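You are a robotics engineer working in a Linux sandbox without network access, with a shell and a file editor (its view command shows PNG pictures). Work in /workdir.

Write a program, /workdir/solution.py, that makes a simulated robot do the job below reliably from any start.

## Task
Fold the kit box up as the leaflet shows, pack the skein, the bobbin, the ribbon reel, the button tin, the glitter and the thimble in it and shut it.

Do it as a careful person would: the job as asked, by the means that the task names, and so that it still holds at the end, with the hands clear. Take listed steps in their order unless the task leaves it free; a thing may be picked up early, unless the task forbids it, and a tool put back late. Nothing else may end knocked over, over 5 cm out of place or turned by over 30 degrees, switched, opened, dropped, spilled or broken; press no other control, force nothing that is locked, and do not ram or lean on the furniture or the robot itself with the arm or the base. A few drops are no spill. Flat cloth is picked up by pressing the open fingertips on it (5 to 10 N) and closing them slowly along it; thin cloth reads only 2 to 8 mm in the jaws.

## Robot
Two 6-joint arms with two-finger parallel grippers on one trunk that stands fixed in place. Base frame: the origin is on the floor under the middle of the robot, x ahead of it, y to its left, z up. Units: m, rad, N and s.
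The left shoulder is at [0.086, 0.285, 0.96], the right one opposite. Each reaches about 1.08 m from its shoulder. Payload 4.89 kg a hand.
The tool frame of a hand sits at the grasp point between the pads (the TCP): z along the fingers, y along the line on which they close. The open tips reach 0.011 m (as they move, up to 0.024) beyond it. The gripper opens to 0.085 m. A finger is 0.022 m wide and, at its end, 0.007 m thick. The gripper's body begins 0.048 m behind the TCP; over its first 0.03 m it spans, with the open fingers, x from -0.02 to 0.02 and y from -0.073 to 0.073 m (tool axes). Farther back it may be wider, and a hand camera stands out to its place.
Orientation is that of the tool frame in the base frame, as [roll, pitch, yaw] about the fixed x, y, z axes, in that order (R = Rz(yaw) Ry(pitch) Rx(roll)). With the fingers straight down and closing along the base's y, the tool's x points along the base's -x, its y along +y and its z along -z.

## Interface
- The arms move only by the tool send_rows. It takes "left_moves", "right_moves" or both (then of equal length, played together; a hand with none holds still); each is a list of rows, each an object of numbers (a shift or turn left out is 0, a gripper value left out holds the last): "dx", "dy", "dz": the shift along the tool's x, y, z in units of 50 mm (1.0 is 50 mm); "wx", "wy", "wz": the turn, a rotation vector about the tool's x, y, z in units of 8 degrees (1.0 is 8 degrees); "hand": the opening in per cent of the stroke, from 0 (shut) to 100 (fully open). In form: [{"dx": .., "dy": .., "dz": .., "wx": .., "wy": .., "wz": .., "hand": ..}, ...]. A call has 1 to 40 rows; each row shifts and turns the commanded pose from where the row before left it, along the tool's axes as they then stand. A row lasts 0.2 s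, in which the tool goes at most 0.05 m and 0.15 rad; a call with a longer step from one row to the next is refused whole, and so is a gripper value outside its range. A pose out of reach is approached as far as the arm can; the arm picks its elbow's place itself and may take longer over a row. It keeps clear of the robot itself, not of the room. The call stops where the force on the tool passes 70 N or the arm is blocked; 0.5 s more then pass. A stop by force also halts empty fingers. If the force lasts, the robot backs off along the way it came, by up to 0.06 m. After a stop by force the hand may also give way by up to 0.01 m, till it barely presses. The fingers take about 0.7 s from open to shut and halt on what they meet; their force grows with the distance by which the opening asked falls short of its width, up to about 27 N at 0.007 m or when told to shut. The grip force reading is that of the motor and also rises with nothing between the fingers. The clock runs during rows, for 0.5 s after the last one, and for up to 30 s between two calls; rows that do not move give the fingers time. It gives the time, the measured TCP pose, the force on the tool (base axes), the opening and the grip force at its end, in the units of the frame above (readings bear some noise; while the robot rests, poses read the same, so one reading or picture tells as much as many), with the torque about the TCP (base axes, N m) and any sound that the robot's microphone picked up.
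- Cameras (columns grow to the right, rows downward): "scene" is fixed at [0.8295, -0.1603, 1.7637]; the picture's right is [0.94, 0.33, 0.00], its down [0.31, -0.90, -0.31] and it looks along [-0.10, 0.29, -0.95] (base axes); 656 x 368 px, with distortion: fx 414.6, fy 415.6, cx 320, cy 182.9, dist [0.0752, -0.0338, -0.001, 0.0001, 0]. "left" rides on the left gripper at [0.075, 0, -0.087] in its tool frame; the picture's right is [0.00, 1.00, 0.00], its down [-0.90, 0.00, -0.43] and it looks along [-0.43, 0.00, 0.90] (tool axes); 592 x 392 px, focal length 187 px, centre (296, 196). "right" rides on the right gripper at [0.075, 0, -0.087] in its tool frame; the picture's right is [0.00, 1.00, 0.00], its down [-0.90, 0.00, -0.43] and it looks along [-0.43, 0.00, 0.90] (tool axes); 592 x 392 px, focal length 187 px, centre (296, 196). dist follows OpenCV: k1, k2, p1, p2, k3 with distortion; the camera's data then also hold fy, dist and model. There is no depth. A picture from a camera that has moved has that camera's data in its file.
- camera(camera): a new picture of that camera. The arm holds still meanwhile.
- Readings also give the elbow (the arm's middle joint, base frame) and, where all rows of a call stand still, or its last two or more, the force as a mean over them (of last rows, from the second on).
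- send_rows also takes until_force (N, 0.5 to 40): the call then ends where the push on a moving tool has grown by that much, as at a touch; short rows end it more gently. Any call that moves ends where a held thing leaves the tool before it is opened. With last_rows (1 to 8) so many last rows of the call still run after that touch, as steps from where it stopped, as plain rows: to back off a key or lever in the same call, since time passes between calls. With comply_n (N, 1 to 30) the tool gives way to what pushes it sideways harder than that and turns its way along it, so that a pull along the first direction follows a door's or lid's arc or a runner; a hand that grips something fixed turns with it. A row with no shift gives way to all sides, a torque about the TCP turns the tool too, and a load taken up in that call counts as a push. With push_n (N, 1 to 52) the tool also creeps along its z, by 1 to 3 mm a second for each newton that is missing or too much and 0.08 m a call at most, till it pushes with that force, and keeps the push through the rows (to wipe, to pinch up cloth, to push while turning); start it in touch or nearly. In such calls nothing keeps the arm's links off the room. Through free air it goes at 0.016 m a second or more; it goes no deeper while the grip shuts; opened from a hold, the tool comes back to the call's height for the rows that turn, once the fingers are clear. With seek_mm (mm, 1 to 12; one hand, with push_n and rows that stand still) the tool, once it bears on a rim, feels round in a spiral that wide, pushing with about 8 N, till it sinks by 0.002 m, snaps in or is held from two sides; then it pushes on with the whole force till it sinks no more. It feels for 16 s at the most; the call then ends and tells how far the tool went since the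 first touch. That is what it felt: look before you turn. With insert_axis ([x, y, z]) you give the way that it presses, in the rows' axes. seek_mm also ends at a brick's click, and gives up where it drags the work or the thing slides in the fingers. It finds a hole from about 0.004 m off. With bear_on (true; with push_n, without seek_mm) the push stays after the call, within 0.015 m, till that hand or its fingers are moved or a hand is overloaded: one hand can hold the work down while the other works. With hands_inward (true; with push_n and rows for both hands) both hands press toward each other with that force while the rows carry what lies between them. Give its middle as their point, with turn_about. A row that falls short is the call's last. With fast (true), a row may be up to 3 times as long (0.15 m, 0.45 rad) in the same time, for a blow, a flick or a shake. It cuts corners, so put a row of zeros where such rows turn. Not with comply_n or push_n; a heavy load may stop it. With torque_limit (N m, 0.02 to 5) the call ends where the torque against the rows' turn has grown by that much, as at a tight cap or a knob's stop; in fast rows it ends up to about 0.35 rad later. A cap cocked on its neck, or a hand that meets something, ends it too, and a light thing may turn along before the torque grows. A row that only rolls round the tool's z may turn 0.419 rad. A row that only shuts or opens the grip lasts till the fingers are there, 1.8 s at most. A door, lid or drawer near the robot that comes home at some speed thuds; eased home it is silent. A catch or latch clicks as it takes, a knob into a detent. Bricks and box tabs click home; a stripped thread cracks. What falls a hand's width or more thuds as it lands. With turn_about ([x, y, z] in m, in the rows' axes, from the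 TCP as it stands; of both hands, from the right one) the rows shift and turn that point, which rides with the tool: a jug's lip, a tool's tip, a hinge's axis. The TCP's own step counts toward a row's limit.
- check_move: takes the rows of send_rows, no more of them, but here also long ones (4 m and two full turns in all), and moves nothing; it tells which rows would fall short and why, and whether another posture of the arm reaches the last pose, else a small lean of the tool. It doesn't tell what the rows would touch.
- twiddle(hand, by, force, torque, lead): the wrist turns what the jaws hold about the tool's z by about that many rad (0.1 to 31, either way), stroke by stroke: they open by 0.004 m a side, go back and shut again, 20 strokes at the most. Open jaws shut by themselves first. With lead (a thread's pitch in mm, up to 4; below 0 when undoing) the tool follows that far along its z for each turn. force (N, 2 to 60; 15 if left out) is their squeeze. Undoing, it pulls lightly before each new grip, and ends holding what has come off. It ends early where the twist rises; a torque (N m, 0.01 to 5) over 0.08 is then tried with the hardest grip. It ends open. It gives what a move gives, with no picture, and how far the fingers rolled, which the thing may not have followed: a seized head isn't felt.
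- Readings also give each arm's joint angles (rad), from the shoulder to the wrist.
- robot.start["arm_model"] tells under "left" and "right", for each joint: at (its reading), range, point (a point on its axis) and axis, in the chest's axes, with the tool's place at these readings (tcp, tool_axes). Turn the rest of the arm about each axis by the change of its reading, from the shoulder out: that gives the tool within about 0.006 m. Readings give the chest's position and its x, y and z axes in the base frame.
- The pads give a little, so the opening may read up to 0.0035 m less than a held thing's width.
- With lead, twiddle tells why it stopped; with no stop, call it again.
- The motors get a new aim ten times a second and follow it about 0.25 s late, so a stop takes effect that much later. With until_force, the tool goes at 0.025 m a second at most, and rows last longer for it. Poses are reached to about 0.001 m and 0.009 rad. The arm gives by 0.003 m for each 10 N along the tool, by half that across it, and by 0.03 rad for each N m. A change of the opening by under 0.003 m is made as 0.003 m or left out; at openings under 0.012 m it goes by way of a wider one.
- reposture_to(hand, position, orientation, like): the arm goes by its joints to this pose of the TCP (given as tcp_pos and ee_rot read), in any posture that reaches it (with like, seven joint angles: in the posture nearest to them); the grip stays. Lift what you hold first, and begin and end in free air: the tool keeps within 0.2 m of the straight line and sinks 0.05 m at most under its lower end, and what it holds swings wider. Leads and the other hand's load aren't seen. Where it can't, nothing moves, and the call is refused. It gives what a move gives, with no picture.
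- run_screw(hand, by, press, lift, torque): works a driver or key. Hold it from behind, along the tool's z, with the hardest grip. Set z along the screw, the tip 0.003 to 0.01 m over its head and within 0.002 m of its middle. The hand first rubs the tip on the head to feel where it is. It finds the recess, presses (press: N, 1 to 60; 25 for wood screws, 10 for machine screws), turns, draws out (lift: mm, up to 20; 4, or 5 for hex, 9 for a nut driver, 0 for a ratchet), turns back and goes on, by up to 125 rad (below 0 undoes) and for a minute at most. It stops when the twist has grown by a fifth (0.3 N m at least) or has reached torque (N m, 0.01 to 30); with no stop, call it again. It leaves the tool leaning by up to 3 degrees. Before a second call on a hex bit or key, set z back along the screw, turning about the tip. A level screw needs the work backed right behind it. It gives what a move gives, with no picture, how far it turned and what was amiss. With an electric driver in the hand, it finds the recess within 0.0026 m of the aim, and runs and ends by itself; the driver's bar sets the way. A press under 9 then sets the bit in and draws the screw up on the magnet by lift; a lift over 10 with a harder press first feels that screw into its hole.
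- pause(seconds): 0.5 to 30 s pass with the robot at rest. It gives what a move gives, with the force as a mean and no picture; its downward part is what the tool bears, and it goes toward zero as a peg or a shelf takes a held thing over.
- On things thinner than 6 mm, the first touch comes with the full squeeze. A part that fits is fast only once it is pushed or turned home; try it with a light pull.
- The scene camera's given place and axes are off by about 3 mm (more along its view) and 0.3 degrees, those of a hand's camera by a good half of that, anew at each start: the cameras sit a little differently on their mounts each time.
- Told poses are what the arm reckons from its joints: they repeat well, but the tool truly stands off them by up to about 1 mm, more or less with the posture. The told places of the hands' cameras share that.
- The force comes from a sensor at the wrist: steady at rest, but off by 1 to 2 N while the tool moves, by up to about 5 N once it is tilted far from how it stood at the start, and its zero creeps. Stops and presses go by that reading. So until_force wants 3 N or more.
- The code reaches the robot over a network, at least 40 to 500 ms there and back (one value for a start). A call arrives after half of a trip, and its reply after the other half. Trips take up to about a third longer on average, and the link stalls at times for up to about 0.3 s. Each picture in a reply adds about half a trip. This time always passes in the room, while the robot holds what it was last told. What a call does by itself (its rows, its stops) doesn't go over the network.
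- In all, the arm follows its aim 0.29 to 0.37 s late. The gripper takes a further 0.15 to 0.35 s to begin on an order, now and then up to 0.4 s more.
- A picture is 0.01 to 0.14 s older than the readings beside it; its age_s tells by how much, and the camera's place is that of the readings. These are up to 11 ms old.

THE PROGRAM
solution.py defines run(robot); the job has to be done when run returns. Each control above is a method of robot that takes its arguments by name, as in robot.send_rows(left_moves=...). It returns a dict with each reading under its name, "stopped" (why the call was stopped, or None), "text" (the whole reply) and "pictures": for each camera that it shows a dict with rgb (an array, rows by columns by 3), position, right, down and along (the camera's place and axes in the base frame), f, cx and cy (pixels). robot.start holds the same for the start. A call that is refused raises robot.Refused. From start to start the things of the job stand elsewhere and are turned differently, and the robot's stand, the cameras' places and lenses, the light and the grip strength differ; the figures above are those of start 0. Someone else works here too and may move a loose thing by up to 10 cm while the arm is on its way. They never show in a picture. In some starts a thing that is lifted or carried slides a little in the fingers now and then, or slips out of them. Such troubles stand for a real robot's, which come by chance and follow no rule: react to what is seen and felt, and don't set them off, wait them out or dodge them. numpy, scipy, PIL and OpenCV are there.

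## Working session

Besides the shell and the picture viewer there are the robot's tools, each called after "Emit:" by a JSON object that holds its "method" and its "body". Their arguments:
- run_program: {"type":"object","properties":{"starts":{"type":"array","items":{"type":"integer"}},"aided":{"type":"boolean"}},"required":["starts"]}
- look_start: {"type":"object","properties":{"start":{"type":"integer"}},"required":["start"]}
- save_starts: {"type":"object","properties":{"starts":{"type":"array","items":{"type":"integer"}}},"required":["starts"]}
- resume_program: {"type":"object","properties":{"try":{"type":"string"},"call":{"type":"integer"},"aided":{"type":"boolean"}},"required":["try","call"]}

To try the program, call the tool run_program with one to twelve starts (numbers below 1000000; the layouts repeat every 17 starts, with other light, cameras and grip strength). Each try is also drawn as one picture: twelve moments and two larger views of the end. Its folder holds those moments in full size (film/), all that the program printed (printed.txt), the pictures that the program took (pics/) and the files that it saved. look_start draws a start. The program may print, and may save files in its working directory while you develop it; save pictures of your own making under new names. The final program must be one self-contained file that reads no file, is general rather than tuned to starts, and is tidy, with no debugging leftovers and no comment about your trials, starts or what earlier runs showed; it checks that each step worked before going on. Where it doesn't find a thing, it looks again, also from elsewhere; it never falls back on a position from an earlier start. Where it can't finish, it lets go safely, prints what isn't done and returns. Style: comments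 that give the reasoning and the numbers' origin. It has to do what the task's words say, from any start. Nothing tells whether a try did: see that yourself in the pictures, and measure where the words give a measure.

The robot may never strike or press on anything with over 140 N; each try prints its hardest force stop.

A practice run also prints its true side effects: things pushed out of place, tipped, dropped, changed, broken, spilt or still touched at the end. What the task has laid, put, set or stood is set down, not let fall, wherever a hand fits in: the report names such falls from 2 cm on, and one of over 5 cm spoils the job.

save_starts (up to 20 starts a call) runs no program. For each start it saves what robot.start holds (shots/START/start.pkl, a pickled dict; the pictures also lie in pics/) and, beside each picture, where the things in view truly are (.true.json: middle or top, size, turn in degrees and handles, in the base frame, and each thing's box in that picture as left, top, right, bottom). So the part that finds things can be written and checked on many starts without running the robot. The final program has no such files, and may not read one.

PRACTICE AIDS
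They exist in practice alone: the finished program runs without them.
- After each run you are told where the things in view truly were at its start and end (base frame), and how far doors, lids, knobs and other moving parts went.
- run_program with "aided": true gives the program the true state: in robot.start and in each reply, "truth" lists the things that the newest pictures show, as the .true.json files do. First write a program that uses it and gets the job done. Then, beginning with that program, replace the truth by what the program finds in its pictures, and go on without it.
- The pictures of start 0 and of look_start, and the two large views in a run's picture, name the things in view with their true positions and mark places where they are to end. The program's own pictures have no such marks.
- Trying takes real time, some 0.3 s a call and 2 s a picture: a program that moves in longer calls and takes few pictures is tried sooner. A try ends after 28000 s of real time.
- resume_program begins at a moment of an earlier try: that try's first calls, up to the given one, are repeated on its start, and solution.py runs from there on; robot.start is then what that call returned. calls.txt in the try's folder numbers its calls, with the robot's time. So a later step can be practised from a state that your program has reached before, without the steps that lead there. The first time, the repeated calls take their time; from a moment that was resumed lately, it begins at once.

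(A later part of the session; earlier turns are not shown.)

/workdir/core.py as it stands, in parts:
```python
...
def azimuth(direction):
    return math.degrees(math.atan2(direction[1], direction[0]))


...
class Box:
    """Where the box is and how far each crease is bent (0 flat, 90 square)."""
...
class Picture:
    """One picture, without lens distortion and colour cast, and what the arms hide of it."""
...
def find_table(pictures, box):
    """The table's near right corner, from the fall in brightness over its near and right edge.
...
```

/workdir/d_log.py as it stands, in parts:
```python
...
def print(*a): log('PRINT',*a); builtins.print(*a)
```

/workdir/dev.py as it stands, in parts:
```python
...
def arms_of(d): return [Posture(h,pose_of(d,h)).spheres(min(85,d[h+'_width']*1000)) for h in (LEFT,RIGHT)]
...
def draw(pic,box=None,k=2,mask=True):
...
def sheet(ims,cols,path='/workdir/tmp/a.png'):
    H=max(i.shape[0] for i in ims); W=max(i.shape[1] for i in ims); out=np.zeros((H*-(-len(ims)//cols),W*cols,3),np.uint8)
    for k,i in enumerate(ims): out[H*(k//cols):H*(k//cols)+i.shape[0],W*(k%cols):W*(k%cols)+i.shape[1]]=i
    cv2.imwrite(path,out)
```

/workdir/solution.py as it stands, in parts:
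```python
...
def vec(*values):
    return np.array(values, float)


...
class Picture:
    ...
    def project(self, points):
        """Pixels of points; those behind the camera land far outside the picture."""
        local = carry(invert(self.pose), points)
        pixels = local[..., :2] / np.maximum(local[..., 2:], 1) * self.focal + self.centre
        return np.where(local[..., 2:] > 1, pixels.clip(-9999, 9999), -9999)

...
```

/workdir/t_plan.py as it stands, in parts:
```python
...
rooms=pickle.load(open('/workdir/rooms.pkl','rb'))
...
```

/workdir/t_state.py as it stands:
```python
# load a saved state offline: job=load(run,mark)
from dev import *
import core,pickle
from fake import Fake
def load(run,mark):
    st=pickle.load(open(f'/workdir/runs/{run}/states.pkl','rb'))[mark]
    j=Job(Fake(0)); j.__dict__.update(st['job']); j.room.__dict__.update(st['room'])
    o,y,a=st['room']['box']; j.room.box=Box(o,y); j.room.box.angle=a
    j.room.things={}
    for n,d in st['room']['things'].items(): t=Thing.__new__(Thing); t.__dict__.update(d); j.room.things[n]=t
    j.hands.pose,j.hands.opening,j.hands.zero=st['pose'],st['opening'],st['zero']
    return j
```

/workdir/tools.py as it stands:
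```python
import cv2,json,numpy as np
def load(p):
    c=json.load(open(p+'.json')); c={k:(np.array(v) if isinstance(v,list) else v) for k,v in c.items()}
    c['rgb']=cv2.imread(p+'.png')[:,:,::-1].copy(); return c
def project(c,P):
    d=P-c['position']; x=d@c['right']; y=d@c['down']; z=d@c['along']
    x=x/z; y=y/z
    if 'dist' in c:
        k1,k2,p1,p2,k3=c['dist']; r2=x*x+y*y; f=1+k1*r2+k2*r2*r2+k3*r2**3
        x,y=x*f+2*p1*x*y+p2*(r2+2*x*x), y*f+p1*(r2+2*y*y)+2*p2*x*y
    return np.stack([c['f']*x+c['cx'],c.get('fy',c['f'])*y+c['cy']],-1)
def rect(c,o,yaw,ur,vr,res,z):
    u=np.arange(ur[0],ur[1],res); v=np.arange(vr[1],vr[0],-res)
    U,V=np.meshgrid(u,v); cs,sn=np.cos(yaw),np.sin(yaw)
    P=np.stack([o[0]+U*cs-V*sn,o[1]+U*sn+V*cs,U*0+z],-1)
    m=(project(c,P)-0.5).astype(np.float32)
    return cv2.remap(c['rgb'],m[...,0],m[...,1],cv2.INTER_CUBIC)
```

```bash
cd /workdir && cat t_plan.py lay.py | head -80; python - <<'EOF'
import pickle
r=pickle.load(open('/workdir/rooms.pkl','rb'))
print(type(r),len(r))
EOF
```

```text
from dev import *
from fake import Fake
import sys
rooms=pickle.load(open('/workdir/rooms.pkl','rb'))
def make(i,items=True,leaf=True):
    job=Job(Fake(i)); r=rooms[i]; job.room.table=r['table']; job.room.leaflet=r['leaflet'] if leaf else level(vec(3000,3000,740),0); job.room.box=Box(*r['box'])
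    if items: job.room.things={n:Thing(n,level(vec(*p[:2],740),y if n=='skein' else 0)) for n,(p,y) in r['items'].items()}
    for s in OTHER: job.hands.pose[s]=job.hands.home(s)
    return job
import json,glob,cv2,numpy as np
from tools import *
def truth(i):
    T={}
    for f in glob.glob(f'shots/{i}/pics/*.true.json'):
        for t in json.load(open(f))['things']: T[t['name']]=t
    return T
if __name__=='__main__':
  ims=[]
  for i in range(17):
    c=load(f'shots/{i}/pics/000_scene'); T=truth(i)
    res=0.0036
    im=rect(c,(0,0),0,(-0.05,1.35),(-0.8,0.95),res,0.74)[:,:,::-1].copy()
    px=lambda p:(int((p[0]+0.05)/res),int((0.95-p[1])/res))
    for y in (-.42,.42):
        cv2.circle(im,px((0.06,y)),4,(255,0,0),-1); cv2.circle(im,px((0.06,y)),int(.925/res),(255,0,0),1)
    for n,t in T.items():
        if n=='leaflet':
            r=cv2.boxPoints(((t['centre'][0],t['centre'][1]),(t['size'][0],t['size'][1]),t['yaw'])); cv2.polylines(im,[np.array([px(p) for p in r])],True,(0,200,0),1)
        elif not n.startswith('kit'): cv2.circle(im,px(t['centre']),5,(255,0,255),1)
    cv2.putText(im,str(i),(5,25),0,0.8,(0,255,255),2); ims.append(im)
    b=T['kit box']; l=T.get('leaflet')
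    print(i,b['centre'][:2],b['yaw']-90,l and (l['centre'][:2],l['yaw']),len([n for n in T if not n.startswith('kit')]))
  ims.append(ims[0]*0)
  cv2.imwrite('tmp/a.png',np.vstack([np.hstack(ims[i:i+5]) for i in (0,5)]))
  ims+=[ims[0]*0]*2
  cv2.imwrite('tmp/b.png',np.vstack([np.hstack(ims[i:i+4]) for i in (10,14)]))
<class 'dict'> 17
```

```bash
cd /workdir && cat > t_x.py <<'EOF'
from t_state import *
import glob
r=pickle.load(open('/workdir/rooms.pkl','rb'))
for i in r: print(i,r[i]['table'][:2,3],round(azimuth(r[i]['table'][:3,0]),1),r[i]['box'][0][:2],round(r[i]['box'][1]))
for f in sorted(glob.glob('runs/0[5-7]*/states.pkl')):
    S=pickle.load(open(f,'rb')); k='find the blank and the six things'
    if k in S:
        st=S[k]['room']; n=int(f.split('start')[1].split('/')[0])
        print(f[5:16],n%17,st['table'][:2,3],round(azimuth(st['table'][:3,0]),1),'d',st['table'][:2,3]-r[n%17]['table'][:2,3],'box',st['box'][0][:2]-r[n%17]['box'][0][:2],'leaf',st['leaflet'][:2,3]-r[n%17]['leaflet'][:2,3])
EOF
export OMP_NUM_THREADS=1 OPENBLAS_NUM_THREADS=1; python t_x.py
```

```text
0 [228.92  -2.21] -0.3 [626. 231.] 13
1 [180.64 139.67] -0.2 [568. 358.] -4
2 [181.19 146.63] -0.2 [621. 357.] 9
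3 [228.35  -7.14] 0.0 [580. 221.] 13
4 [234.05 139.54] 0.3 [645. 358.] -4
5 [232.05 -30.3 ] -44.8 [ 651. -152.] -37
6 [233.9  43.7] -0.1 [659. 279.] -11
7 [226.32 -24.09] -45.2 [ 685. -117.] -31
8 [230.08  90.2 ] 0.1 [616. 268.] 1
9 [232.3   45.94] -0.2 [608. 242.] 1
10 [229.58 -30.31] -44.8 [ 677. -132.] -11
11 [185.81 192.54] 0.4 [549. 365.] 11
12 [283.9   42.21] 0.3 [639. 273.] 7
13 [231.45 -29.63] -44.7 [ 631. -159.] -78
14 [177.38 147.67] -0.4 [650. 323.] -5
15 [229.07  46.22] -0.3 [655. 314.] 7
16 [232.94  41.51] 0.0 [617. 220.] 27
054_start2/ 2 [180.97 146.55] -0.2 d [-0.23 -0.07] box [-0.1  -0.19] leaf [-0.26 -0.03]
054_start3/ 3 [228.23  -7.2 ] 0.1 d [-0.12 -0.06] box [0.46 0.34] leaf [-0.14 -0.04]
054_start5/ 5 [231.88 -30.11] -44.8 d [-0.18  0.2 ] box [ 0.64 -0.47] leaf [-0.18  0.18]
054_start6/ 6 [233.73  43.61] -0.1 d [-0.17 -0.09] box [0.21 0.77] leaf [-0.19 -0.02]
056_start0/ 0 [228.65  -2.25] -0.3 d [-0.28 -0.04] box [0.61 0.91] leaf [-0.25 -0.08]
056_start1/ 1 [180.42 139.55] -0.2 d [-0.22 -0.12] box [-0.41 -0.05] leaf [-0.26 -0.04]
056_start4/ 4 [233.74 139.45] 0.3 d [-0.31 -0.09] box [ 1.02 -0.19] leaf [-0.33 -0.03]
056_start6/ 6 [233.73  43.61] -0.1 d [-0.17 -0.09] box [0.06 0.84] leaf [-0.19 -0.02]
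056_start7/ 7 [227.08 -24.92] -45.2 d [ 0.76 -0.83] box [0.76 0.69] leaf [-22.14 -11.1 ]
056_start8/ 8 [229.86  90.19] 0.1 d [-0.21 -0.01] box [ 0.21 -0.55] leaf [-0.24  0.04]
058_start10 10 [229.49 -30.31] -44.8 d [-0.09 -0.  ] box [ 1.98 -0.74] leaf [-0.08 -0.04]
058_start11 11 [185.61 192.45] 0.4 d [-0.19 -0.1 ] box [0.77 0.03] leaf [-0.22 -0.06]
058_start12 12 [283.69  42.08] 0.3 d [-0.22 -0.14] box [ 0.21 -0.26] leaf [3.16 2.11]
058_start13 13 [231.42 -29.5 ] -44.7 d [-0.02  0.13] box [ 0.45 -0.81] leaf [-0.04  0.12]
058_start14 14 [177.29 147.65] -0.4 d [-0.09 -0.01] box [1.44 0.13] leaf [-0.09 -0.02]
058_start15 15 [228.97  46.16] -0.3 d [-0.1  -0.06] box [-0.03  0.2 ] leaf [-0.1  -0.07]
058_start16 16 [233.74  41.26] 0.0 d [ 0.81 -0.25] box [0.59 1.04] leaf [-0.28 -0.27]
058_start6/ 6 [233.73  43.61] -0.1 d [-0.17 -0.09] box [0.11 0.71] leaf [-0.19 -0.02]
058_start7/ 7 [227.08 -24.92] -45.2 d [ 0.76 -0.83] box [0.74 0.67] leaf [-15.39 -12.22]
058_start9/ 9 [232.22  45.94] -0.2 d [-0.08  0.  ] box [0.03 0.87] leaf [-0.08 -0.01]
060_start17 0 [231.37  -9.  ] 0.0 d [ 2.45 -6.79] box [1.52 0.93] leaf [-2.3   3.79]
060_start18 1 [181.45 139.5 ] 0.2 d [ 0.81 -0.17] box [-0.92  0.62] leaf [-12.89   7.57]
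060_start19 2 [245.22 143.8 ] -0.1 d [64.03 -2.83] box [ 1.52 -0.58] leaf [-1.17  1.67]
060_start20 3 [227.96  -6.89] 0.1 d [-0.39  0.25] box [0.86 0.1 ] leaf [-4.09 -2.72]
060_start21 4 [228.53 146.01] -0.3 d [-5.53  6.47] box [0.63 0.22] leaf [0.38 3.53]
060_start22 5 [230.39 -27.51] -44.7 d [-1.66  2.79] box [ 0.12 -0.8 ] leaf [0.67 5.24]
060_start23 6 [230.35  40.81] 0.1 d [-3.55 -2.88] box [0.91 0.23] leaf [-11.27  -3.45]
060_start27 10 [230.24 -25.95] -45.0 d [0.66 4.36] box [1.61 0.5 ] leaf [-2.94  1.82]
060_start28 11 [193.87 191.25] 0.1 d [ 8.06 -1.29] box [ 1.5  -0.05] leaf [-10.78   7.98]
060_start30 13 [231.04 -23.53] -45.0 d [-0.4  6.1] box [ 0.19 -0.17] leaf [-6.2  -0.66]
060_start32 15 [227.04  42.96] -0.0 d [-2.03 -3.26] box [ 0.61 -0.76] leaf [-1.04 -1.85]
060_start33 16 [232.23  39.91] 0.2 d [-0.71 -1.6 ] box [ 0.21 -0.22] leaf [-4.66  3.25]
071_start34 0 [234.41  -6.77] 0.2 d [ 5.48 -4.56] box [ 1.22 -0.04] leaf [-2.07  3.16]
071_start35 1 [181.89 145.03] -0.1 d [1.24 5.36] box [0.36 1.55] leaf [-12.45   2.42]
071_start36 2 [377.36 141.4 ] -0.1 d [196.17  -5.23] box [ 1.26 -0.92] leaf [-6.16  2.5 ]
071_start39 5 [230.87 -22.45] -45.2 d [-1.18  7.86] box [ 1.32 -1.05] leaf [1.92 1.68]
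071_start41 7 [229.19 -24.71] -45.0 d [ 2.87 -0.62] box [-0.03 -0.02] leaf [-14.28 -15.7 ]
071_start42 8 [232.72  91.06] 0.1 d [2.64 0.86] box [0.6  0.02] leaf [7.15 0.85]
071_start43 9 [232.89  41.24] 0.1 d [ 0.59 -4.7 ] box [0.23 0.75] leaf [9.05 3.62]
071_start46 12 [273.49  44.44] -0.4 d [-10.42   2.23] box [ 0.36 -0.99] leaf [7.93 3.61]
071_start47 13 [231.64 -21.56] -45.2 d [0.19 8.07] box [-0.58 -0.1 ] leaf [10.09 -6.51]
071_start48 14 [185.32 145.23] 0.0 d [ 7.94 -2.43] box [1.97 0.42] leaf [ 7.43 -2.3 ]
071_start49 15 [232.83  40.95] -0.0 d [ 3.76 -5.27] box [ 1.25 -0.07] leaf [ 2.83 -2.75]
071_start50 16 [235.14  41.79] 0.3 d [2.2  0.28] box [0.82 0.28] leaf [-2.51  5.68]
```

```bash
cd /workdir && cat recs.py; ls runs/071_start36/pics | head -30; cat t_room.py | head -40
```

```text
from dev import *
import re
def load(run):
    """list of dicts with pic, box (belief), truth"""
    run=glob.glob(f'/workdir/runs/{run}*')[0]; rec=pickle.load(open(run+'/rec.pkl','rb'))
    files=sorted(f[:-4] for f in glob.glob(run+'/pics/*.png') if '/000_' not in f)
    js=[json.load(open(f+'.json')) if __import__('os').path.exists(f+'.json') else None for f in files]
    out=[]; k=0
    for r in rec:
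        cam,s=list(r['pictures'].items())[0]
        while k<len(files) and not (files[k].endswith(cam) and (cam=='scene' or np.allclose(js[k]['position'],s['position'],atol=2e-4))): k+=1
        if k>=len(files): break
        s=dict(s,rgb=cv2.imread(files[k]+'.png')[:,:,::-1].copy()); k+=1
        b=None
        if r['box']: b=Box(*r['box'][:2]); b.angle=dict(r['box'][2])
        tt=r.get('truth') or []; tt=tt.get('things',tt) if isinstance(tt,dict) else tt
        out.append(dict(n=r['n'],pic=Picture(s,cam,arms_of(r),copy.deepcopy(r['mounts'])),box=b,truth={t['name']:t for t in tt},file=files[k-1],r=r))
    return out
TNAME={'right side':'left side','left side':'right side','right front ear':'left front ear','left front ear':'right front ear','right back ear':'left back ear','left back ear':'right back ear','right wing':'left lid wing','left wing':'right lid wing','flap':'lid flap'}
def true_box(e):
    b=e['box'].bent({}); t=e['truth']['kit box']; b.origin[:2]=1000*vec(*t['centre'][:2]); b.yaw=t['yaw']-90
    for n in PANELS:
        t=e['truth'].get('kit box '+TNAME.get(n,n))
        if t and 'now' in t: b.angle[n]=t['now']
    return b
000_left.json
000_left.png
000_right.json
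000_right.png
000_scene.json
000_scene.png
004_left.json
004_left.png
006_left.json
006_left.png
010_right.json
010_right.png
013_right.json
013_right.png
025_left.json
025_left.png
028_left.json
028_left.png
030_left.json
030_left.png
032_left.json
032_left.png
036_left.json
036_left.png
037_right.json
037_right.png
057_left.json
057_left.png
058_right.json
058_right.png
from dev import *
ims=[]
for i in range(17):
    P=start_pics(i)
    b=search_box(Box((0,0,740),0),P,range(-180,180,4),vec(600,100),560)
    b,sd=fit_box(b,P,dict(x=20,y=20,z=20,yaw=5),mounts=vec(2,2,3,.25,.25,.25))
    t=time.time(); tb=find_table(P,b); t1=time.time()
    old=core.best_place
    def bp(*a):
        r=old(*a); bp.s=r[1]; return r
    core.best_place=bp; lf=find_leaflet(P,b); core.best_place=old; t2=time.time()
    T=lay.truth(i).get('leaflet'); e=''
    if T and lf is not None: e=(lf[:2,3]-(np.array(T['centre'][:2])*1000-96.5*heading(T['yaw']+90)[:2]),round(azimuth(lf[:,0])-T['yaw'],1))
    print(i,tb[:2,3],round(azimuth(tb[:,0]),1),'leaf',round(bp.s,2),e,'%.1f %.1f'%(t1-t,t2-t1))
    im=draw(P[0],None,1,False); r=Room(); r.leaflet=lf
    cv2.polylines(im,[P[0].project(carry(tb,[(0,0,0),(900,0,0),(900,700,0),(0,700,0)])).round().astype(np.int32)],True,(0,255,0))
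    if lf is not None: cv2.polylines(im,[P[0].project(carry(r.board(),[(-210,0,0),(210,0,0),(210,297,0),(-210,297,0)])).round().astype(np.int32)],True,(255,0,0))
    ims.append(cv2.resize(im,None,fx=.6,fy=.6,interpolation=cv2.INTER_AREA))
sheet(ims,5)
```

```bash
cd /workdir && cat > t_x.py <<'EOF'
from dev import *
import recs,sys
def survey_pics(run):
    E=recs.load(run); n=int(run.split('start')[1])
    S=pickle.load(open(f'runs/{run}/states.pkl','rb'))['find the blank and the six things']
    E=[e for e in E if e['n']<=S['n']]
    # start pictures
    d=pickle.load(open(f'/workdir/shots/{n}/start.pkl','rb')) if glob.glob(f'/workdir/shots/{n}/start.pkl') else None
    return E,S,d
if __name__=='__main__':
    run='071_start36'
    E,S,d=survey_pics(run)
    ims=[cv2.imread(f'runs/{run}/pics/000_{c}.png') for c in('scene','left','right')]+[draw(e['pic'],None,1) for e in E[:6]]
    sheet(ims,3)
EOF
export OMP_NUM_THREADS=1 OPENBLAS_NUM_THREADS=1; python t_x.py; ls shots
```

```text
0
1
10
11
12
13
14
15
16
2
3
4
5
6
7
8
9
```

View /workdir/tmp/a.png

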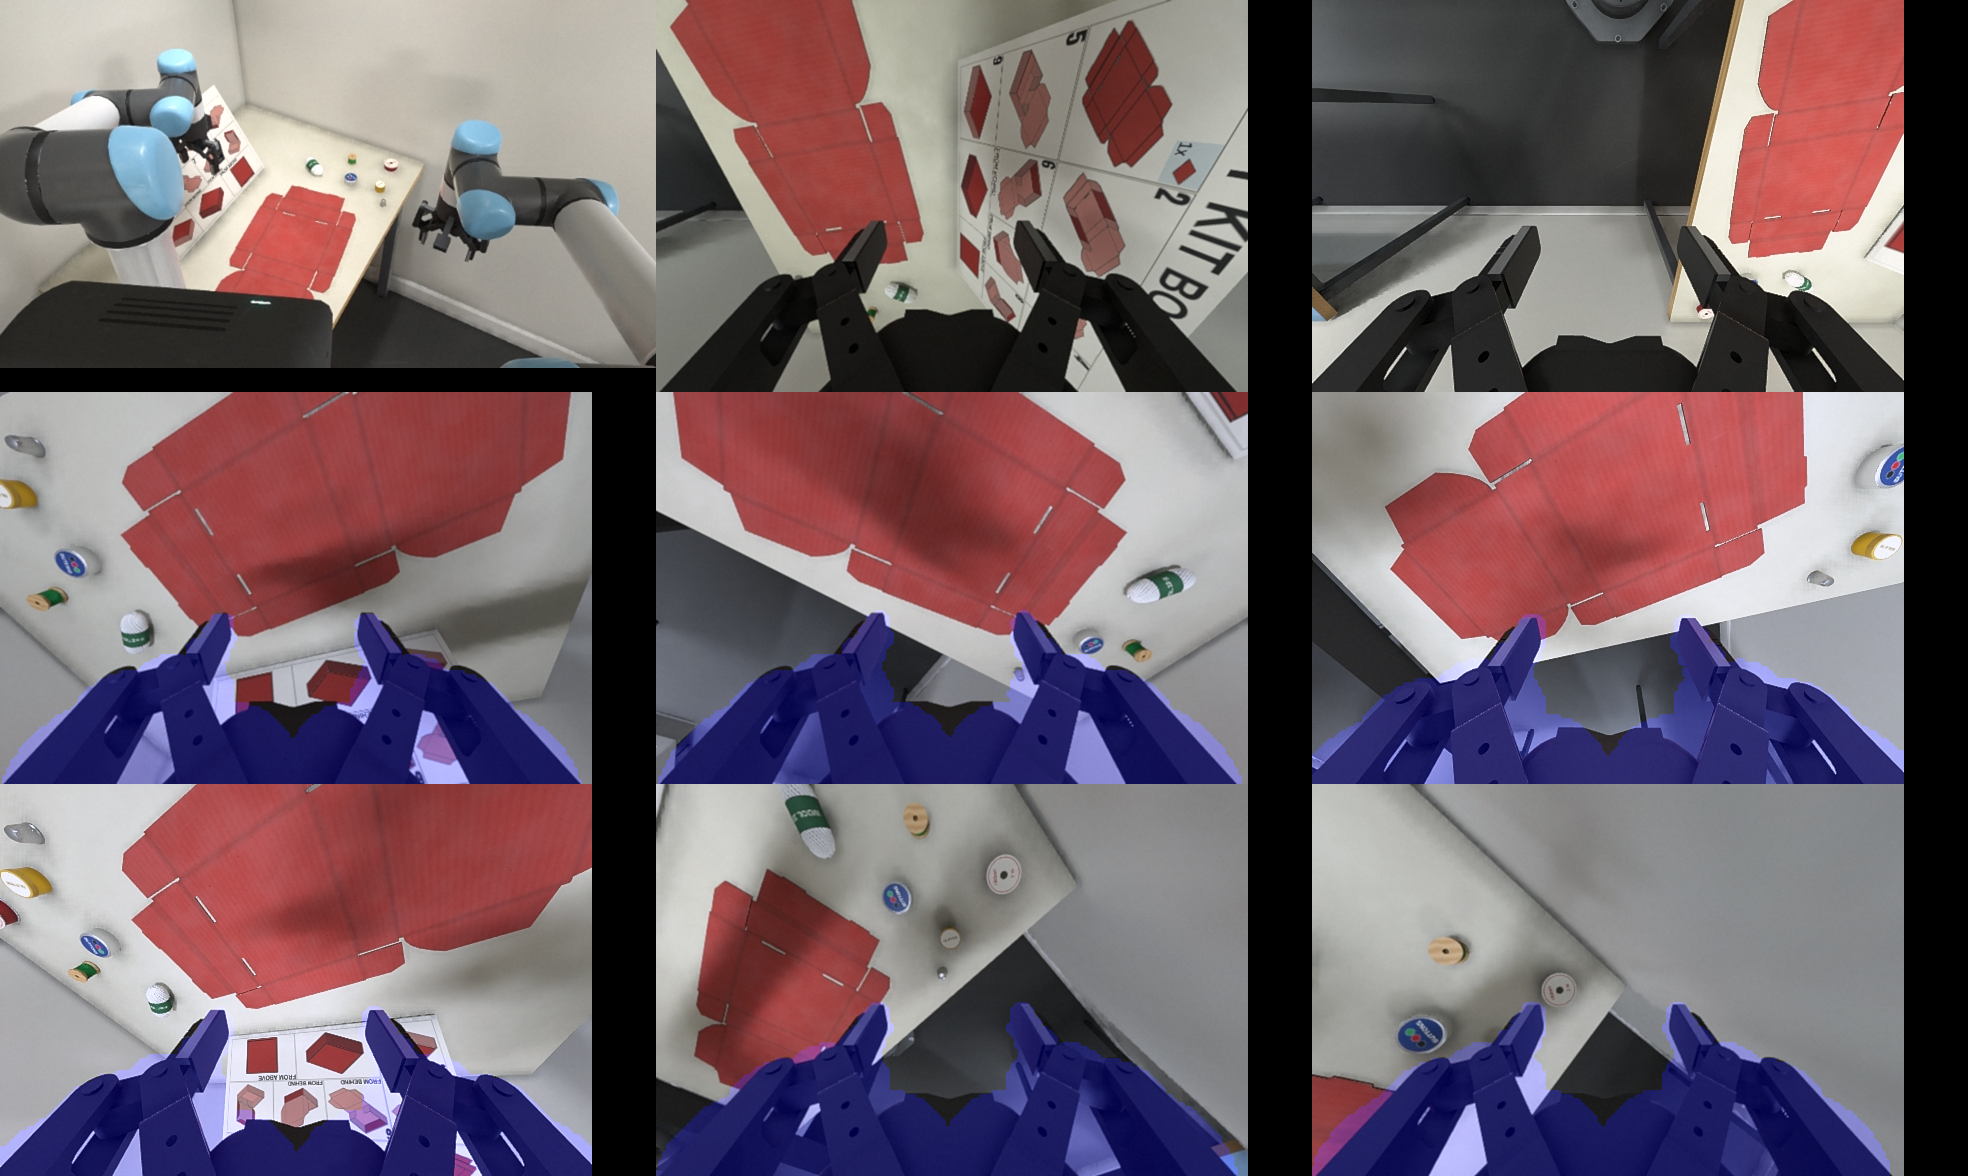

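```bash
cd /workdir && cat > t_table.py <<'EOF'
from dev import *
import recs,sys,glob
r=pickle.load(open('/workdir/rooms.pkl','rb'))
for f in sorted(glob.glob('runs/060*/states.pkl')+glob.glob('runs/071*/states.pkl')):
    run=f.split('/')[1]; n=int(run.split('start')[1])
    S=pickle.load(open(f,'rb'))['find the blank and the six things']
    rec=pickle.load(open(f'runs/{run}/rec.pkl','rb'))
    files=sorted(x[:-4] for x in glob.glob(f'runs/{run}/pics/*.png') if '/000_' not in x)
    P=[]
    for e,fn in zip(rec,files):
        if e['n']>S['n']: break
        cam,s=list(e['pictures'].items())[0]; assert fn.endswith(cam)
        P.append(Picture(dict(s,rgb=cv2.imread(fn+'.png')[:,:,::-1].copy()),cam,arms_of(e),S['job']['mounts']))
    box=Box(*S['room']['box'][:2]); out=[]
    for Q in (P[:4],P[:8]):
        t=find_table(Q,box); out.append((t[:2,3]-r[n%17]['table'][:2,3]).round()); out.append(round(azimuth(t[:3,0])-azimuth(r[n%17]['table'][:3,0]),1))
    print(run,len(P),(S['room']['table'][:2,3]-r[n%17]['table'][:2,3]).round(),*out,flush=True)
EOF
export OMP_NUM_THREADS=1 OPENBLAS_NUM_THREADS=1; time python t_table.py
```

```text
060_start17 8 [ 2. -7.] [4. 2.] 0.0 [6. 1.] 0.3
060_start18 8 [ 1. -0.] [-4.  8.] -0.2 [-9.  8.] -0.2
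060_start19 8 [64. -3.] [2. 1.] 0.1 [ 0. -4.] 0.4
060_start20 8 [-0.  0.] [-0.  3.] -0.3 [3. 6.] -0.3
060_start21 8 [-6.  6.] [13.  9.] -0.4 [-1.  2.] 0.2
060_start22 8 [-2.  3.] [-3.  2.] -0.0 [-3.  3.] -0.0
060_start23 8 [-4. -3.] [-1.  3.] -0.2 [-3.  4.] -0.2
060_start27 8 [1. 4.] [-1.  3.] 0.1 [-1.  3.] 0.1
060_start28 8 [ 8. -1.] [-11.  -2.] 0.3 [-11.  -3.] 0.3
060_start30 8 [-0.  6.] [-4.  0.] 0.2 [-4.  0.] 0.2
060_start32 9 [-2. -3.] [-1.  4.] -0.3 [-1.  4.] -0.3
060_start33 8 [-1. -2.] [-64.   3.] -0.0 [-64.   3.] -0.0
071_start34 8 [ 5. -5.] [ 2. -5.] 0.4 [ 7. -6.] 0.7
071_start35 8 [1. 5.] [2. 6.] 0.2 [-2. 10.] -0.1
071_start36 8 [196.  -5.] [-0. -4.] 0.3 [-4. -2.] 0.0
071_start39 8 [-1.  8.] [1. 1.] -0.1 [ 1. -0.] 0.1
071_start41 8 [ 3. -1.] [6. 3.] -0.3 [ 6. -2.] 0.3
071_start42 8 [3. 1.] [-0.  8.] -0.5 [2. 8.] -0.5
071_start43 8 [ 1. -5.] [ 3. -4.] 0.7 [-1. -1.] 0.2
071_start46 8 [-10.   2.] [1. 1.] -0.0 [-4.  3.] -0.3
071_start47 9 [0. 8.] [-2.  6.] -0.4 [-3.  4.] -0.1
071_start48 8 [ 8. -2.] [ 2. -0.] 0.2 [ 2. -0.] 0.5
071_start49 9 [ 4. -5.] [4. 2.] -0.2 [4. 2.] -0.2
071_start50 8 [2. 0.] [-3.  5.] -0.2 [-3.  5.] -0.2
real	0m49.008s
user	0m48.440s
sys	0m0.509s
```

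```bash
cd /workdir && awk '/===== pack the ribbon reel/{p=1} p' runs/071_start34/log.txt | grep -v "  off \|File \|self\.\|\^\^" | cut -c1-200 | head -90
```

```text
===== pack the ribbon reel call 337
    begin 4.1 fetch ['left', 'button tin', '', ''] least 51 
338 t722 L[356.7  70.8  75.7] F[ 0. -1.  0.] w68.1  
339   pic left true@[ 0.8 -0.7] -0.1 tilt0 rs=90 rbe=93 lbe=92 bw=36 flap=70 rw=90 lw=93
      near button tin 0 0.42/1.0 1
      near glitter 0 0.82/1.0 1
      near thimble 0 0.64/1.0 1
    begin 4.1 fetch ['left', 'button tin', '', ''] least 51 
340 t724 L[360.7  64.6  43.1] F[0. 1. 0.] w68.1  
341 t726 L[365.2  56.9   1.8] F[0. 0. 0.] w68.1  
342 t728 L[365.2  56.9   1.9] F[0. 0. 0.] w41.6 g18  
    TRUE button tin [952. 150. 751.] inbox [363.8  59.2  11.3] yaw -91.0 tilt 1
343   pic left true@[ 0.8 -0.7] -0.1 tilt0 rs=90 rbe=93 lbe=92 bw=36 flap=70 rw=90 lw=93
344   pic right true@[ 0.8 -0.7] -0.1 tilt0 rs=90 rbe=93 lbe=92 bw=36 flap=70 rw=90 lw=93
    locate 2 True ['118/142'] est@[587.1  95.4 739.7] -1.3 rs=90 rfe=90 rbe=94 ls=90 lfe=90 lbe=92 fw=90 wt=90 iw=90 bw=36 lid=-1 flap=71 rw=91 lw=94 | true@[0.9 0.6] 0.3 tilt0 rs=90 rbe=93 lbe=92 bw=
    begin 3.1 deliver ['left', ''] least 66 
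345 t734 L[181.3  88.6  18.2] F[0. 1. 0.] w41.6 g17  
    TRUE button tin [768. 183. 767.] inbox [179.   91.5  27.3] yaw -91.0 tilt 1
346   pic left true@[0.9 0.6] 0.3 tilt0 ls=90 lfe=90 fw=90 wt=93 iw=86 flap=70 rw=90
    locate 1 False ['45/51'] est@[587.1  93.2 739.7] -1.1 rs=90 rfe=90 rbe=94 ls=90 lfe=90 lbe=92 fw=90 wt=90 iw=90 bw=36 lid=-1 flap=71 rw=91 lw=94 | true@[0.9 2.8] 0.1 tilt0 ls=90 lfe=90 fw=90 wt=93
    locate 1 False ['43/63'] est@[586.8  78.2 739.7] -1.1 rs=90 rfe=90 rbe=94 ls=90 lfe=90 lbe=92 fw=90 wt=90 iw=90 bw=36 lid=-1 flap=71 rw=91 lw=94 | true@[ 0.9 17.9] 0.1 tilt0 ls=90 lfe=90 fw=90 wt=
347 t736 L[181.3  88.5  18.1] F[0. 1. 0.] w41.6 g17  
348 t738 L[181.3  88.7   1.5] F[1. 1. 1.] w41.6 g17 STOP stopped in row 4 (left hand): the force on the tool changed by as much as w 
349 t739 L[181.3  88.7   1.5] F[0. 0. 0.] w50.7  
350 t742 L[177.3  95.   88. ] F[ 1.  1. -1.] w50.7  
    begin 0.1 look_from ['left', ''] least 85 
351 t743 L[144.5 124.9 160.3] F[ 0.  1. -1.] w85.0  
    TRUE button tin [768. 183. 750.] inbox [179.   91.5  10.3] yaw -90.0 tilt 0
352   pic left true@[0.9 0.6] 0.3 tilt0 rbe=93 lfe=90 fw=90 wt=93 iw=86 flap=70 rw=90
      near button tin 0 0.36/1.0 1
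      near button tin 0 0.36/1.0 1
      near button tin 90 0.33/1.0 1
      near button tin 180 0.03/1.0 1
    begin 0.0 look_from ['left', ''] least 85 
353 t746 L[141.7 128.3 140.1] F[-0. -1.  2.] w85.0  
354   pic left true@[0.9 0.6] 0.3 tilt0 ls=90 lfe=90 fw=90 wt=93 iw=86 flap=70 rw=90
      near button tin 0 0.37/2.0 2
      near button tin 90 0.31/2.0 2
      near button tin 180 0.02/2.0 2
    begin 0.4 look_from ['left', ''] least 85 
355 t752 L[229.4  91.4 159.5] F[-0.  0. -1.] w85.0  
356   pic left true@[0.9 0.6] 0.3 tilt0 rbe=93 lfe=90 wt=93 bw=36 flap=70 rw=90 lw=93
      near button tin 0 0.34/3.0 3
      near button tin 0 0.34/3.0 3
      near button tin 90 0.25/1.2 3
      near button tin 180 0.02/3.0 3
    begin 0.1 look_from ['left', ''] least 85 
357 t757 L[213.7 126.1 159.3] F[ 1. -0.  0.] w85.0  
358   pic left true@[0.9 0.6] 0.3 tilt0 rbe=93 lfe=90 wt=93 bw=36 flap=70 rw=90 lw=93
      near button tin 0 0.34/3.0 3
      near button tin 0 0.34/3.0 3
      near button tin 90 0.23/1.1 3
      near button tin 180 0.02/3.0 3
    begin 0.4 look_from ['left', ''] least 85 
359 t765 L[207.9 -34.9 149.4] F[-1.  1. -0.] w85.0  
360   pic left true@[0.9 0.6] 0.3 tilt0 rfe=90 rbe=93 fw=90 wt=93 iw=86 flap=70 rw=90
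      near button tin 0 0.41/3.0 3
      near button tin 0 0.41/3.0 3
      near button tin 90 0.42/2.9 3
      near button tin 180 0.32/2.0 3
    begin 0.3 look_from ['left', ''] least 85 
361 t771 L[236.9 200.2 149.5] F[ 0. -1.  0.] w85.0  
362   pic left true@[0.9 0.6] 0.3 tilt0 rs=90 rbe=93 bw=36 flap=70 rw=90 lw=93
      near button tin 0 0.54/3.0 3
    found button tin [769.  182.5] tip 0 yaw -0 inbox [180.  91.]  err 1
    begin 8.8 fetch ['right', 'button tin', '', ''] least 10 
363 t784 R[166.4  90.8  76.2] F[-0. -0.  0.] w68.1  
364   pic right true@[0.9 0.6] 0.3 tilt0 rs=90 rfe=90 ls=90 lfe=90 fw=90 wt=93 iw=86
      near glitter 0 0.76/1.0 1
      near button tin 0 0.39/1.0 1
    begin 8.8 fetch ['right', 'button tin', '', ''] least 10 
365 t786 R[173.5  90.9  43.7] F[-0. -0.  0.] w68.1  
366 t789 R[182.2  91.5   2.3] F[-1.  0.  0.] w68.1  
367 t791 R[182.1  91.5   2.5] F[-0.  0.  1.] w42.1 g18  
368   pic left true@[0.9 0.6] 0.3 tilt0 rs=90 rfe=90 ls=90 lfe=90 fw=90 wt=93 iw=86
369   pic right true@[0.9 0.6] 0.3 tilt0 rs=90 rfe=90 ls=90 lfe=90 fw=90 wt=93 iw=86
    locate 2 False ['80/96'] est@[587.1  95.1 739.7] -1.2 rs=90 rfe=90 rbe=94 ls=90 lfe=90 lbe=92 fw=90 wt=90 iw=90 bw=36 lid=-1 flap=71 rw=91 lw=94 | true@[0.9 0.9] 0.2 tilt0 rs=90 rfe=90 ls=90 lfe=9
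    locate 2 False ['14/115'] est@[633.7  82.1 739.7] -16.5 rs=90 rfe=90 rbe=94 ls=90 lfe=90 lbe=92 fw=90 wt=90 iw=90 bw=36 lid=-1 flap=71 rw=91 lw=94 | true@[-47.8   0.3] 15.5 tilt0 rs=90 rfe=90 ls=9
    begin 4.3 look_from ['left', ''] least 33 
Traceback (most recent call last):
```

```bash
cd /workdir && awk '/===== fold the back wall/{p=1} p' runs/071_start43/log.txt | grep -v "  off \|File \|self\.\|\^\^\| near " | cut -c1-220 | head -50; for r in 35 50 41 42; do echo == $r; awk '/===== fold the back wall/{p=1} /===== pack the skein/{p=0} p' runs/071_start$r/log.txt | grep " g[0-9]\|STOP" | cut -c1-170 | head -24; done
```

```text
===== fold the back wall call 256
    begin 1.9 fetch ['left', 'skein', '', ''] least 41 
257 t542 L[278.7 164.   78.3] F[-0.  0.  0.] w60.8  
258 t546 R[-159.9 -332.1  313.6] F[ 2. -1.  2.] w41.9  
259 t547   
260 t548 R[-158.4 -332.3  316.6] F[ 1. -1.  2.] w41.9  
261   pic left true@[ 1.4 -1.2] -0.3 tilt0 rfe=90 ls=90 lfe=90 fw=90 wt=92 iw=87 rw=90
    begin 1.9 fetch ['left', 'skein', '', ''] least 41 
262 t550 L[278.7 164.   78.2] F[ 0. -0.  1.] w60.8  
263 t552 L[278.8 164.   45.2] F[ 0.  1. -0.] w60.8  
264 t554 L[279.2 164.3   3.1] F[ 0.  0. -1.] w60.8  
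265 t556 L[279.2 164.2   3.2] F[ 0.  0. -0.] w32.0 g2  
266 t557 L[279.2 164.2   3.4] F[ 1.  0. -1.] w30.4 g3  
267 t560 L[278.9 164.1   2.6] F[ 1.  0. -1.] w28.8 g10 STOP stopped in row 1 (left hand): the held thing left the tool; the commanded p ['stopped in row 1 (left hand): the held thing left the tool; the commanded pose is 
268 t561 L[278.6 165.    3.8] F[ 1.  0. -1.] w30.8 g2 STOP stopped in row 1 (left hand): the held thing left the tool; the commanded p ['stopped in row 1 (left hand): the held thing left the tool; the commanded pose is n
269 t562 L[278.5 165.    4. ] F[ 1.  0. -1.] w31.1 g1 STOP stopped in row 1 (left hand): the held thing left the tool; the commanded p ['stopped in row 1 (left hand): the held thing left the tool; the commanded pose is n
270 t564 L[278.4 164.9   4.3] F[ 1. -0. -0.] w30.4 g10 STOP stopped in row 1 (left hand): the held thing left the tool; the commanded p ['stopped in row 1 (left hand): the held thing left the tool; the commanded pose is 
271 t566 L[278.4 164.9   3.9] F[ 1.  0. -1.] w28.8 g9 STOP stopped in row 1 (left hand): the held thing left the tool; the commanded p ['stopped in row 1 (left hand): the held thing left the tool; the commanded pose is n
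272 t567 L[278.3 164.8   4. ] F[ 0.  0. -0.] w30.8 g4 STOP stopped in row 1 (left hand): the held thing left the tool; the commanded p ['stopped in row 1 (left hand): the held thing left the tool; the commanded pose is n
PRINT The skein gave trouble: stopped in row 1 (left hand): the held thing left the tool
273 t569   
274 t570 L[278.3 164.4  74.6] F[-0.  0. -0.] w26.8 STOP stopped in row 5 (left hand): the held thing left the tool; the commanded p ['stopped in row 5 (left hand): the held thing left the tool; the commanded pose is now 
Traceback (most recent call last):
<run_path>.Trouble: stopped in row 1 (left hand): the held thing left the tool

During handling of the above exception, another exception occurred:

Traceback (most recent call last):
<run_path>.Trouble: stopped in row 5 (left hand): the held thing left the tool

PRINT Stopped: stopped in row 5 (left hand): the held thing left the tool.
PRINT Not done: pack the skein, pack the bobbin, pack the ribbon reel, pack the button tin, pack the glitter, pack the thimble, count the contents, shut the lid.
    begin 2.8 deliver ['left', ''] least 46 
275 t574 L[180.   90.6  19.8] F[ 0.  1. -0.] w26.8  
PRINT Could not set it down: the left jaws hold nothing
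276 t577 L[179.8  90.5 199.6] F[ 0.  1. -0.] w26.8  
== 35
266 t585 L[383.  206.4   5.7] F[-0. -1.  1.] w31.5 g2  
267 t586 L[383.1 206.2   6.1] F[-1. -1.  2.] w30.0 g3  
268 t589 L[383.1 206.2   5.8] F[-0. -1.  1.] w31.5 g14 STOP stopped in row 1 (left hand): the held thing left the tool; the commanded p ['stopped in row 1 (left hand): th
269 t590 L[382.9 206.6   7.4] F[-0. -1.  1.] w27.3 g9 STOP stopped in row 1 (left hand): the held thing left the tool; the commanded p ['stopped in row 1 (left hand): the
270 t592 L[382.8 206.6   7.3] F[ 0. -0.  0.] w36.0 STOP stopped in row 1 (left hand): the held thing left the tool; the commanded p ['stopped in row 1 (left hand): the he
272 t595 L[382.6 206.4  74.8] F[-0. -0. -0.] w28.5 g4  
275 t604 L[-3.3 31.6 66.2] F[-0.  1. -1.] w28.5 g5  
277 t606 L[-3.  31.9 65.3] F[-0.  1. -1.] w28.5 g5  
278 t607 L[-4.  31.3 55.6] F[-1.  1. -0.] w28.5 g4  
279 t610 L[-3.2 31.7 10.9] F[-1.  0.  0.] w28.5 g5 STOP stopped in row 10 (left hand): the force on the tool changed by as much as  
== 50
272 t551 L[309.3  -8.3   4.2] F[ 0. -0.  0.] w32.9 g1  
273 t553 L[309.9  -8.3   4.5] F[-0. -0.  0.] w30.4 g2 STOP stopped in row 1 (left hand): the held thing left the tool; the commanded p ['stopped in row 1 (left hand): the
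274 t554 L[308.9  -8.5   4.5] F[-0.  0. -0.] w30.4 g2  
275 t556 L[308.8  -8.4   3.7] F[-0.  0.  0.] w25.9 g6  
276 t558 L[308.8  -8.5   4.1] F[-1.  0.  0.] w24.8 g8  
277 t560 L[308.8  -8.5   4.2] F[-1. -0.  0.] w22.7 g11  
280 t566 L[-2.3 32.4 44. ] F[-1. -0. -0.] w22.7 g12  
282 t567 L[-2.9 32.2 44. ] F[ 0. -0.  0.] w22.7 g11  
283 t570 L[-2.8 32.3  6.9] F[-0.  0.  0.] w22.7 g11 STOP stopped in row 8 (left hand): the force on the tool changed by as much as w 
== 41
257 t497 R[ 388.3 -164.8    7.2] F[-0.  0.  0.] w34.0 g2  
258 t499 R[ 388.2 -164.8    7.3] F[-1. -0.  3.] w31.1 g3  
259 t500 R[ 388.1 -164.7    7.4] F[-0. -0.  3.] w28.8 g5  
260 t501 R[ 388.1 -164.7    7.4] F[-0. -0.  3.] w26.8 g7  
261 t502 R[ 388.3 -164.7    7.5] F[-1. -0.  3.] w25.2 g10  
264 t510 R[-3.9 33.5 46.2] F[ 0. -0. -0.] w25.2 g11  
266 t511 R[-3.6 32.7 46.2] F[ 0. -0. -0.] w25.2 g10  
267 t513 R[-3.7 33.1 10.1] F[ 0. -0.  1.] w25.2 g9 STOP stopped in row 8 (right hand): the force on the tool changed by as much as  
== 42
283 t549 L[361.1 191.5  16.2] F[-1.  1.  0.] w33.1 STOP stopped in row 1 (left hand): the held thing left the tool; the commanded p ['stopped in row 1 (left hand): the he
284 t551 L[359.9 191.   18.8] F[-0.  1. -0.] w33.1 g1  
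285 t552 L[360.  190.9  18.6] F[-0.  0. -0.] w29.3 g3  
286 t554 L[359.9 191.   18.5] F[-0.  1. -1.] w28.1 g4  
287 t556 L[359.8 190.9  18.3] F[-0.  0. -1.] w25.8 g7  
288 t557 L[359.8 190.9  18.2] F[-1.  0. -1.] w23.6 g12  
294 t572 L[179.3  -1.2  34.3] F[1. 1. 1.] w23.6 g13  
296 t573 L[179.5  -1.1  34.4] F[0. 1. 1.] w23.6 g13  
297 t574 L[179.3  -1.3  16.4] F[-0.  1.  1.] w23.6 g12  
308 t590 L[178.5  -2.6   4.9] F[-0.  0.  1.] w29.6 g3  
309 t591 L[178.5  -2.7   5.1] F[ 0. -0.  1.] w27.4 g4  
310 t593 L[178.6  -2.6   5.1] F[-0.  0.  3.] w25.5 g6  
311 t595 L[178.6  -2.6   5.2] F[-0. -0.  3.] w23.2 g11  
314 t598 l[178.6  -2.6   5.2] F[ 0. -0.  4.] w23.2 g11 R[   4.7 -109.8  113.6] F[ 0. -0. -0.] w85.0  
316 t603 L[-5.5 35.3 44.4] F[1. 0. 0.] w23.2 g11  
318 t604 L[-6.  34.8 44.2] F[1. 1. 0.] w23.2 g12  
319 t607 L[-5.6 34.8  8. ] F[1. 0. 1.] w23.2 g11 STOP stopped in row 8 (left hand): the force on the tool changed by as much as w 
```

```bash
cd /workdir && for r in runs/060_* runs/058_*; do echo == $r $(awk '/===== fold the back wall/{p=1} /===== pack the skein/{p=0} p' $r/log.txt | grep " g[0-9]\|STOP" | sed 's/.* w\([0-9.]*\)/w\1/' | cut -c1-42 | head -5 | tr '\n' '|' | tr -s ' '); done; grep -n "def take" -A16 runs/060_start17/solution.py | tail -8; cat > t_x.py <<'EOF'
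from dev import *
import recs
E=[e for e in recs.load('071_start34') if e['n'] in (339,352,356,360,362,364)]
ims=[]
for e in E:
    p=e['pic'].project(vec(*1000*vec(*e['truth']['button tin']['centre']))).round().astype(int); im=draw(e['pic'],None,1,False)
    im=cv2.copyMakeBorder(im,50,50,50,50,0); ims.append(cv2.resize(im[p[1]+10:p[1]+90,p[0]+10:p[0]+90],None,fx=4,fy=4,interpolation=cv2.INTER_CUBIC))
sheet(ims,3)
EOF
export OMP_NUM_THREADS=1 OPENBLAS_NUM_THREADS=1; python t_x.py
```

```text
== runs/060_start17 w33.3 g2 |w30.7 g4 |w28.8 g5 |w25.9 g8 |w24.0 g11 |
== runs/060_start18 w33.1 g2 |w30.4 g3 |w28.1 g5 |w25.5 g8 |w23.2 g14 |
== runs/060_start19 w30.4 g3 STOP stopped in row 1 (left hand)|w30.0 g2 |w26.0 g6 |w24.4 g12 STOP stopped in row 1 (left hand|w24.8 g7 |
== runs/060_start20 w29.6 g3 ['head pan, tilt: [0.134, 0.824]|w27.2 g5 ['head pan, tilt: [0.134, 0.824]|w20.3 g25 ['head pan, tilt: [0.134, 0.824|w25.3 g7 ['head pan, tilt: [0.134, 0.824]|w25.3 g7 ['head pan, tilt: [0.134, 0.824]|
== runs/060_start21 w33.3 g2 |w31.5 g6 STOP stopped in row 1 (left hand)|w30.9 g3 |w28.5 g6 |w26.1 g9 |
== runs/060_start22 w32.0 g2 |w30.0 g2 |w26.8 g5 |w25.2 g7 |w23.1 g11 |
== runs/060_start23 w32.0 g2 |w30.0 g2 |w27.6 g4 |w25.2 g8 |w23.1 g12 |
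== runs/060_start27 w31.6 g1 |w29.5 g3 |w27.2 g4 |w25.2 g7 |w22.8 g12 |
== runs/060_start28 w29.6 g2 |w27.2 g5 |w25.6 g8 STOP stopped in row 1 (left hand)|w25.2 g7 |w25.2 g7 |
== runs/060_start30 w31.7 g2 |w29.1 g3 |w26.9 g5 |w25.3 g7 |w22.4 g13 |
== runs/060_start32 w32.0 g2 |w29.1 g4 |w26.8 g6 |w24.7 g9 |w22.9 g16 |
== runs/060_start33 w32.3 g2 |w29.6 g3 |w28.1 g5 |w25.5 g8 |w23.9 g13 |
== runs/058_start10 w19 STOP stopped in row 5 (right hand): th|
== runs/058_start11 w20 STOP stopped in row 10 (left hand): th|
== runs/058_start12 w20 STOP stopped in row 10 (left hand): th|
== runs/058_start13 w19 STOP stopped in row 8 (right hand): th|
== runs/058_start14 w20 STOP stopped in row 10 (left hand): th|
== runs/058_start15
== runs/058_start16 w |
== runs/058_start6
== runs/058_start7 w21 STOP stopped in row 8 (right hand): th|
== runs/058_start9 w20 STOP stopped in row 10 (left hand): th|
2260-        raise Trouble('a finger met something on the way down')
2261-    # Jaws told to shut press with up to 45 N, which would crack the reel.  They go in by their
2262-    # least step, which adds 20 N at most, till they hold firmly; the soft skein takes several.
2263-    for opening in np.arange(thing.width - 2.5, 0.3 * thing.width, -3.2):
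2264-        hands.grip(side, opening, 'things')
2265-        if hands.holds(side, 10):
2266-            break
2267-    hands.expect_hold(side, 0, wide - 4)
```

View /workdir/tmp/a.png

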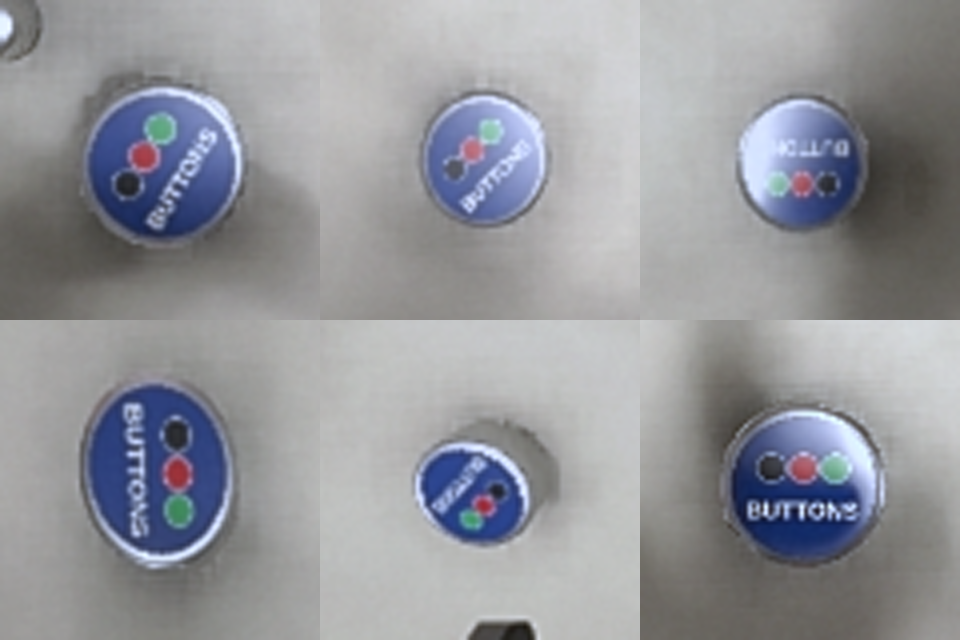

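```bash
cd /workdir && cat t_find.py | head -40; cat t_data.py | head -30; ls tmp | head -50
```

```text
from dev import *
ims=[]
for i in range(17):
    t=time.time(); P=start_pics(i); t1=time.time()
    b=search_box(Box((0,0,740),0),P,range(-180,180,4),vec(600,100),560); t2=time.time()
    c=b.origin.copy(),b.yaw
    b,sd=fit_box(b,P,dict(x=20,y=20,z=20,yaw=5),mounts=vec(2,2,3,.25,.25,.25))
    T=lay.truth(i)['kit box']; tr=np.array(T['centre'])*1000-[0,0,1]
    print(i,c[0]-tr,round(wrap(c[1]-T['yaw']+90),1),b.origin-tr,round(wrap(b.yaw-T['yaw']+90),1),np.array(list(sd.values())),np.round(edge_tally(b,P,PANELS)),'%.2f %.2f %.2f'%(t1-t,t2-t1,time.time()-t2))
    if i in (0,9,13): ims+=[draw(p,b,1) for p in P]
sheet(ims,3)
"""cache pictures that show things, with truth"""
from recs import *
import os
def true_thing(t,top=740):
    return Thing(t['name'],level(vec(*1000*vec(*t['centre'][:2]),top),t['yaw'] if t['name']=='skein' else 0))
RUNS=['044_start0','044_start4','044_start9','044_start13','045_start1','045_start7','045_start8','045_start16','036_start0','036_start5','036_start11','033_start7','033_start9']
def crop(pic,c,size=110,px=110):
    p=pic.project(c); d=carry(invert(pic.pose),c)[2]; s=size/d*pic.focal[0]/px
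    M=np.array([[s,0,p[0]-s*px/2],[0,s,p[1]-s*px/2]])
    return cv2.warpAffine(np.clip(pic.rgb,0,255).astype(np.uint8)[:,:,::-1],M,(px,px),flags=cv2.INTER_CUBIC|cv2.WARP_INVERSE_MAP)
if __name__=='__main__':
    rng=np.random.default_rng(0); C={n:[] for n in SIZES}
    for run in RUNS:
        R=load(run)
        for n in SIZES:
            L=[]
            for i,e in enumerate(R):
                t=e['truth'].get(n)
                if not t: continue
                c=1000*vec(*t['centre']); pic=e['pic']
                if c[2]>770 or pic.camera=='scene': continue
                d=norm(c-pic.pose[:3,3]); 
                if d<380 and sample(pic.clear,pic.project(c)[None,None])[0,0]>0.9: L.append(crop(pic,c,110 if n=='skein' else 76))
            for k in rng.permutation(len(L))[:3]: C[n].append(L[k])
    ims=[]
    for n in SIZES: ims+=(C[n]+[np.zeros((110,110,3),np.uint8)]*36)[:36]
    sheet(ims,18)
a.png
b.png
c.png
cases.pkl
f.py
g_things_old.py
j_fold_catch.py
k_steps_catch.py
log.txt
m0.png
m1.png
m2.png
o1
o2
open0.pkl
open1.pkl
open10.pkl
open11.pkl
open12.pkl
open13.pkl
open14.pkl
open15.pkl
open16.pkl
open2.pkl
open3.pkl
open4.pkl
open5.pkl
open6.pkl
open7.pkl
open8.pkl
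open9.pkl
r5.png
r9.png
rec.pkl
res.pkl
s1.txt
s2.txt
seg.txt
src_046
src_A
states.pkl
t1.py
```

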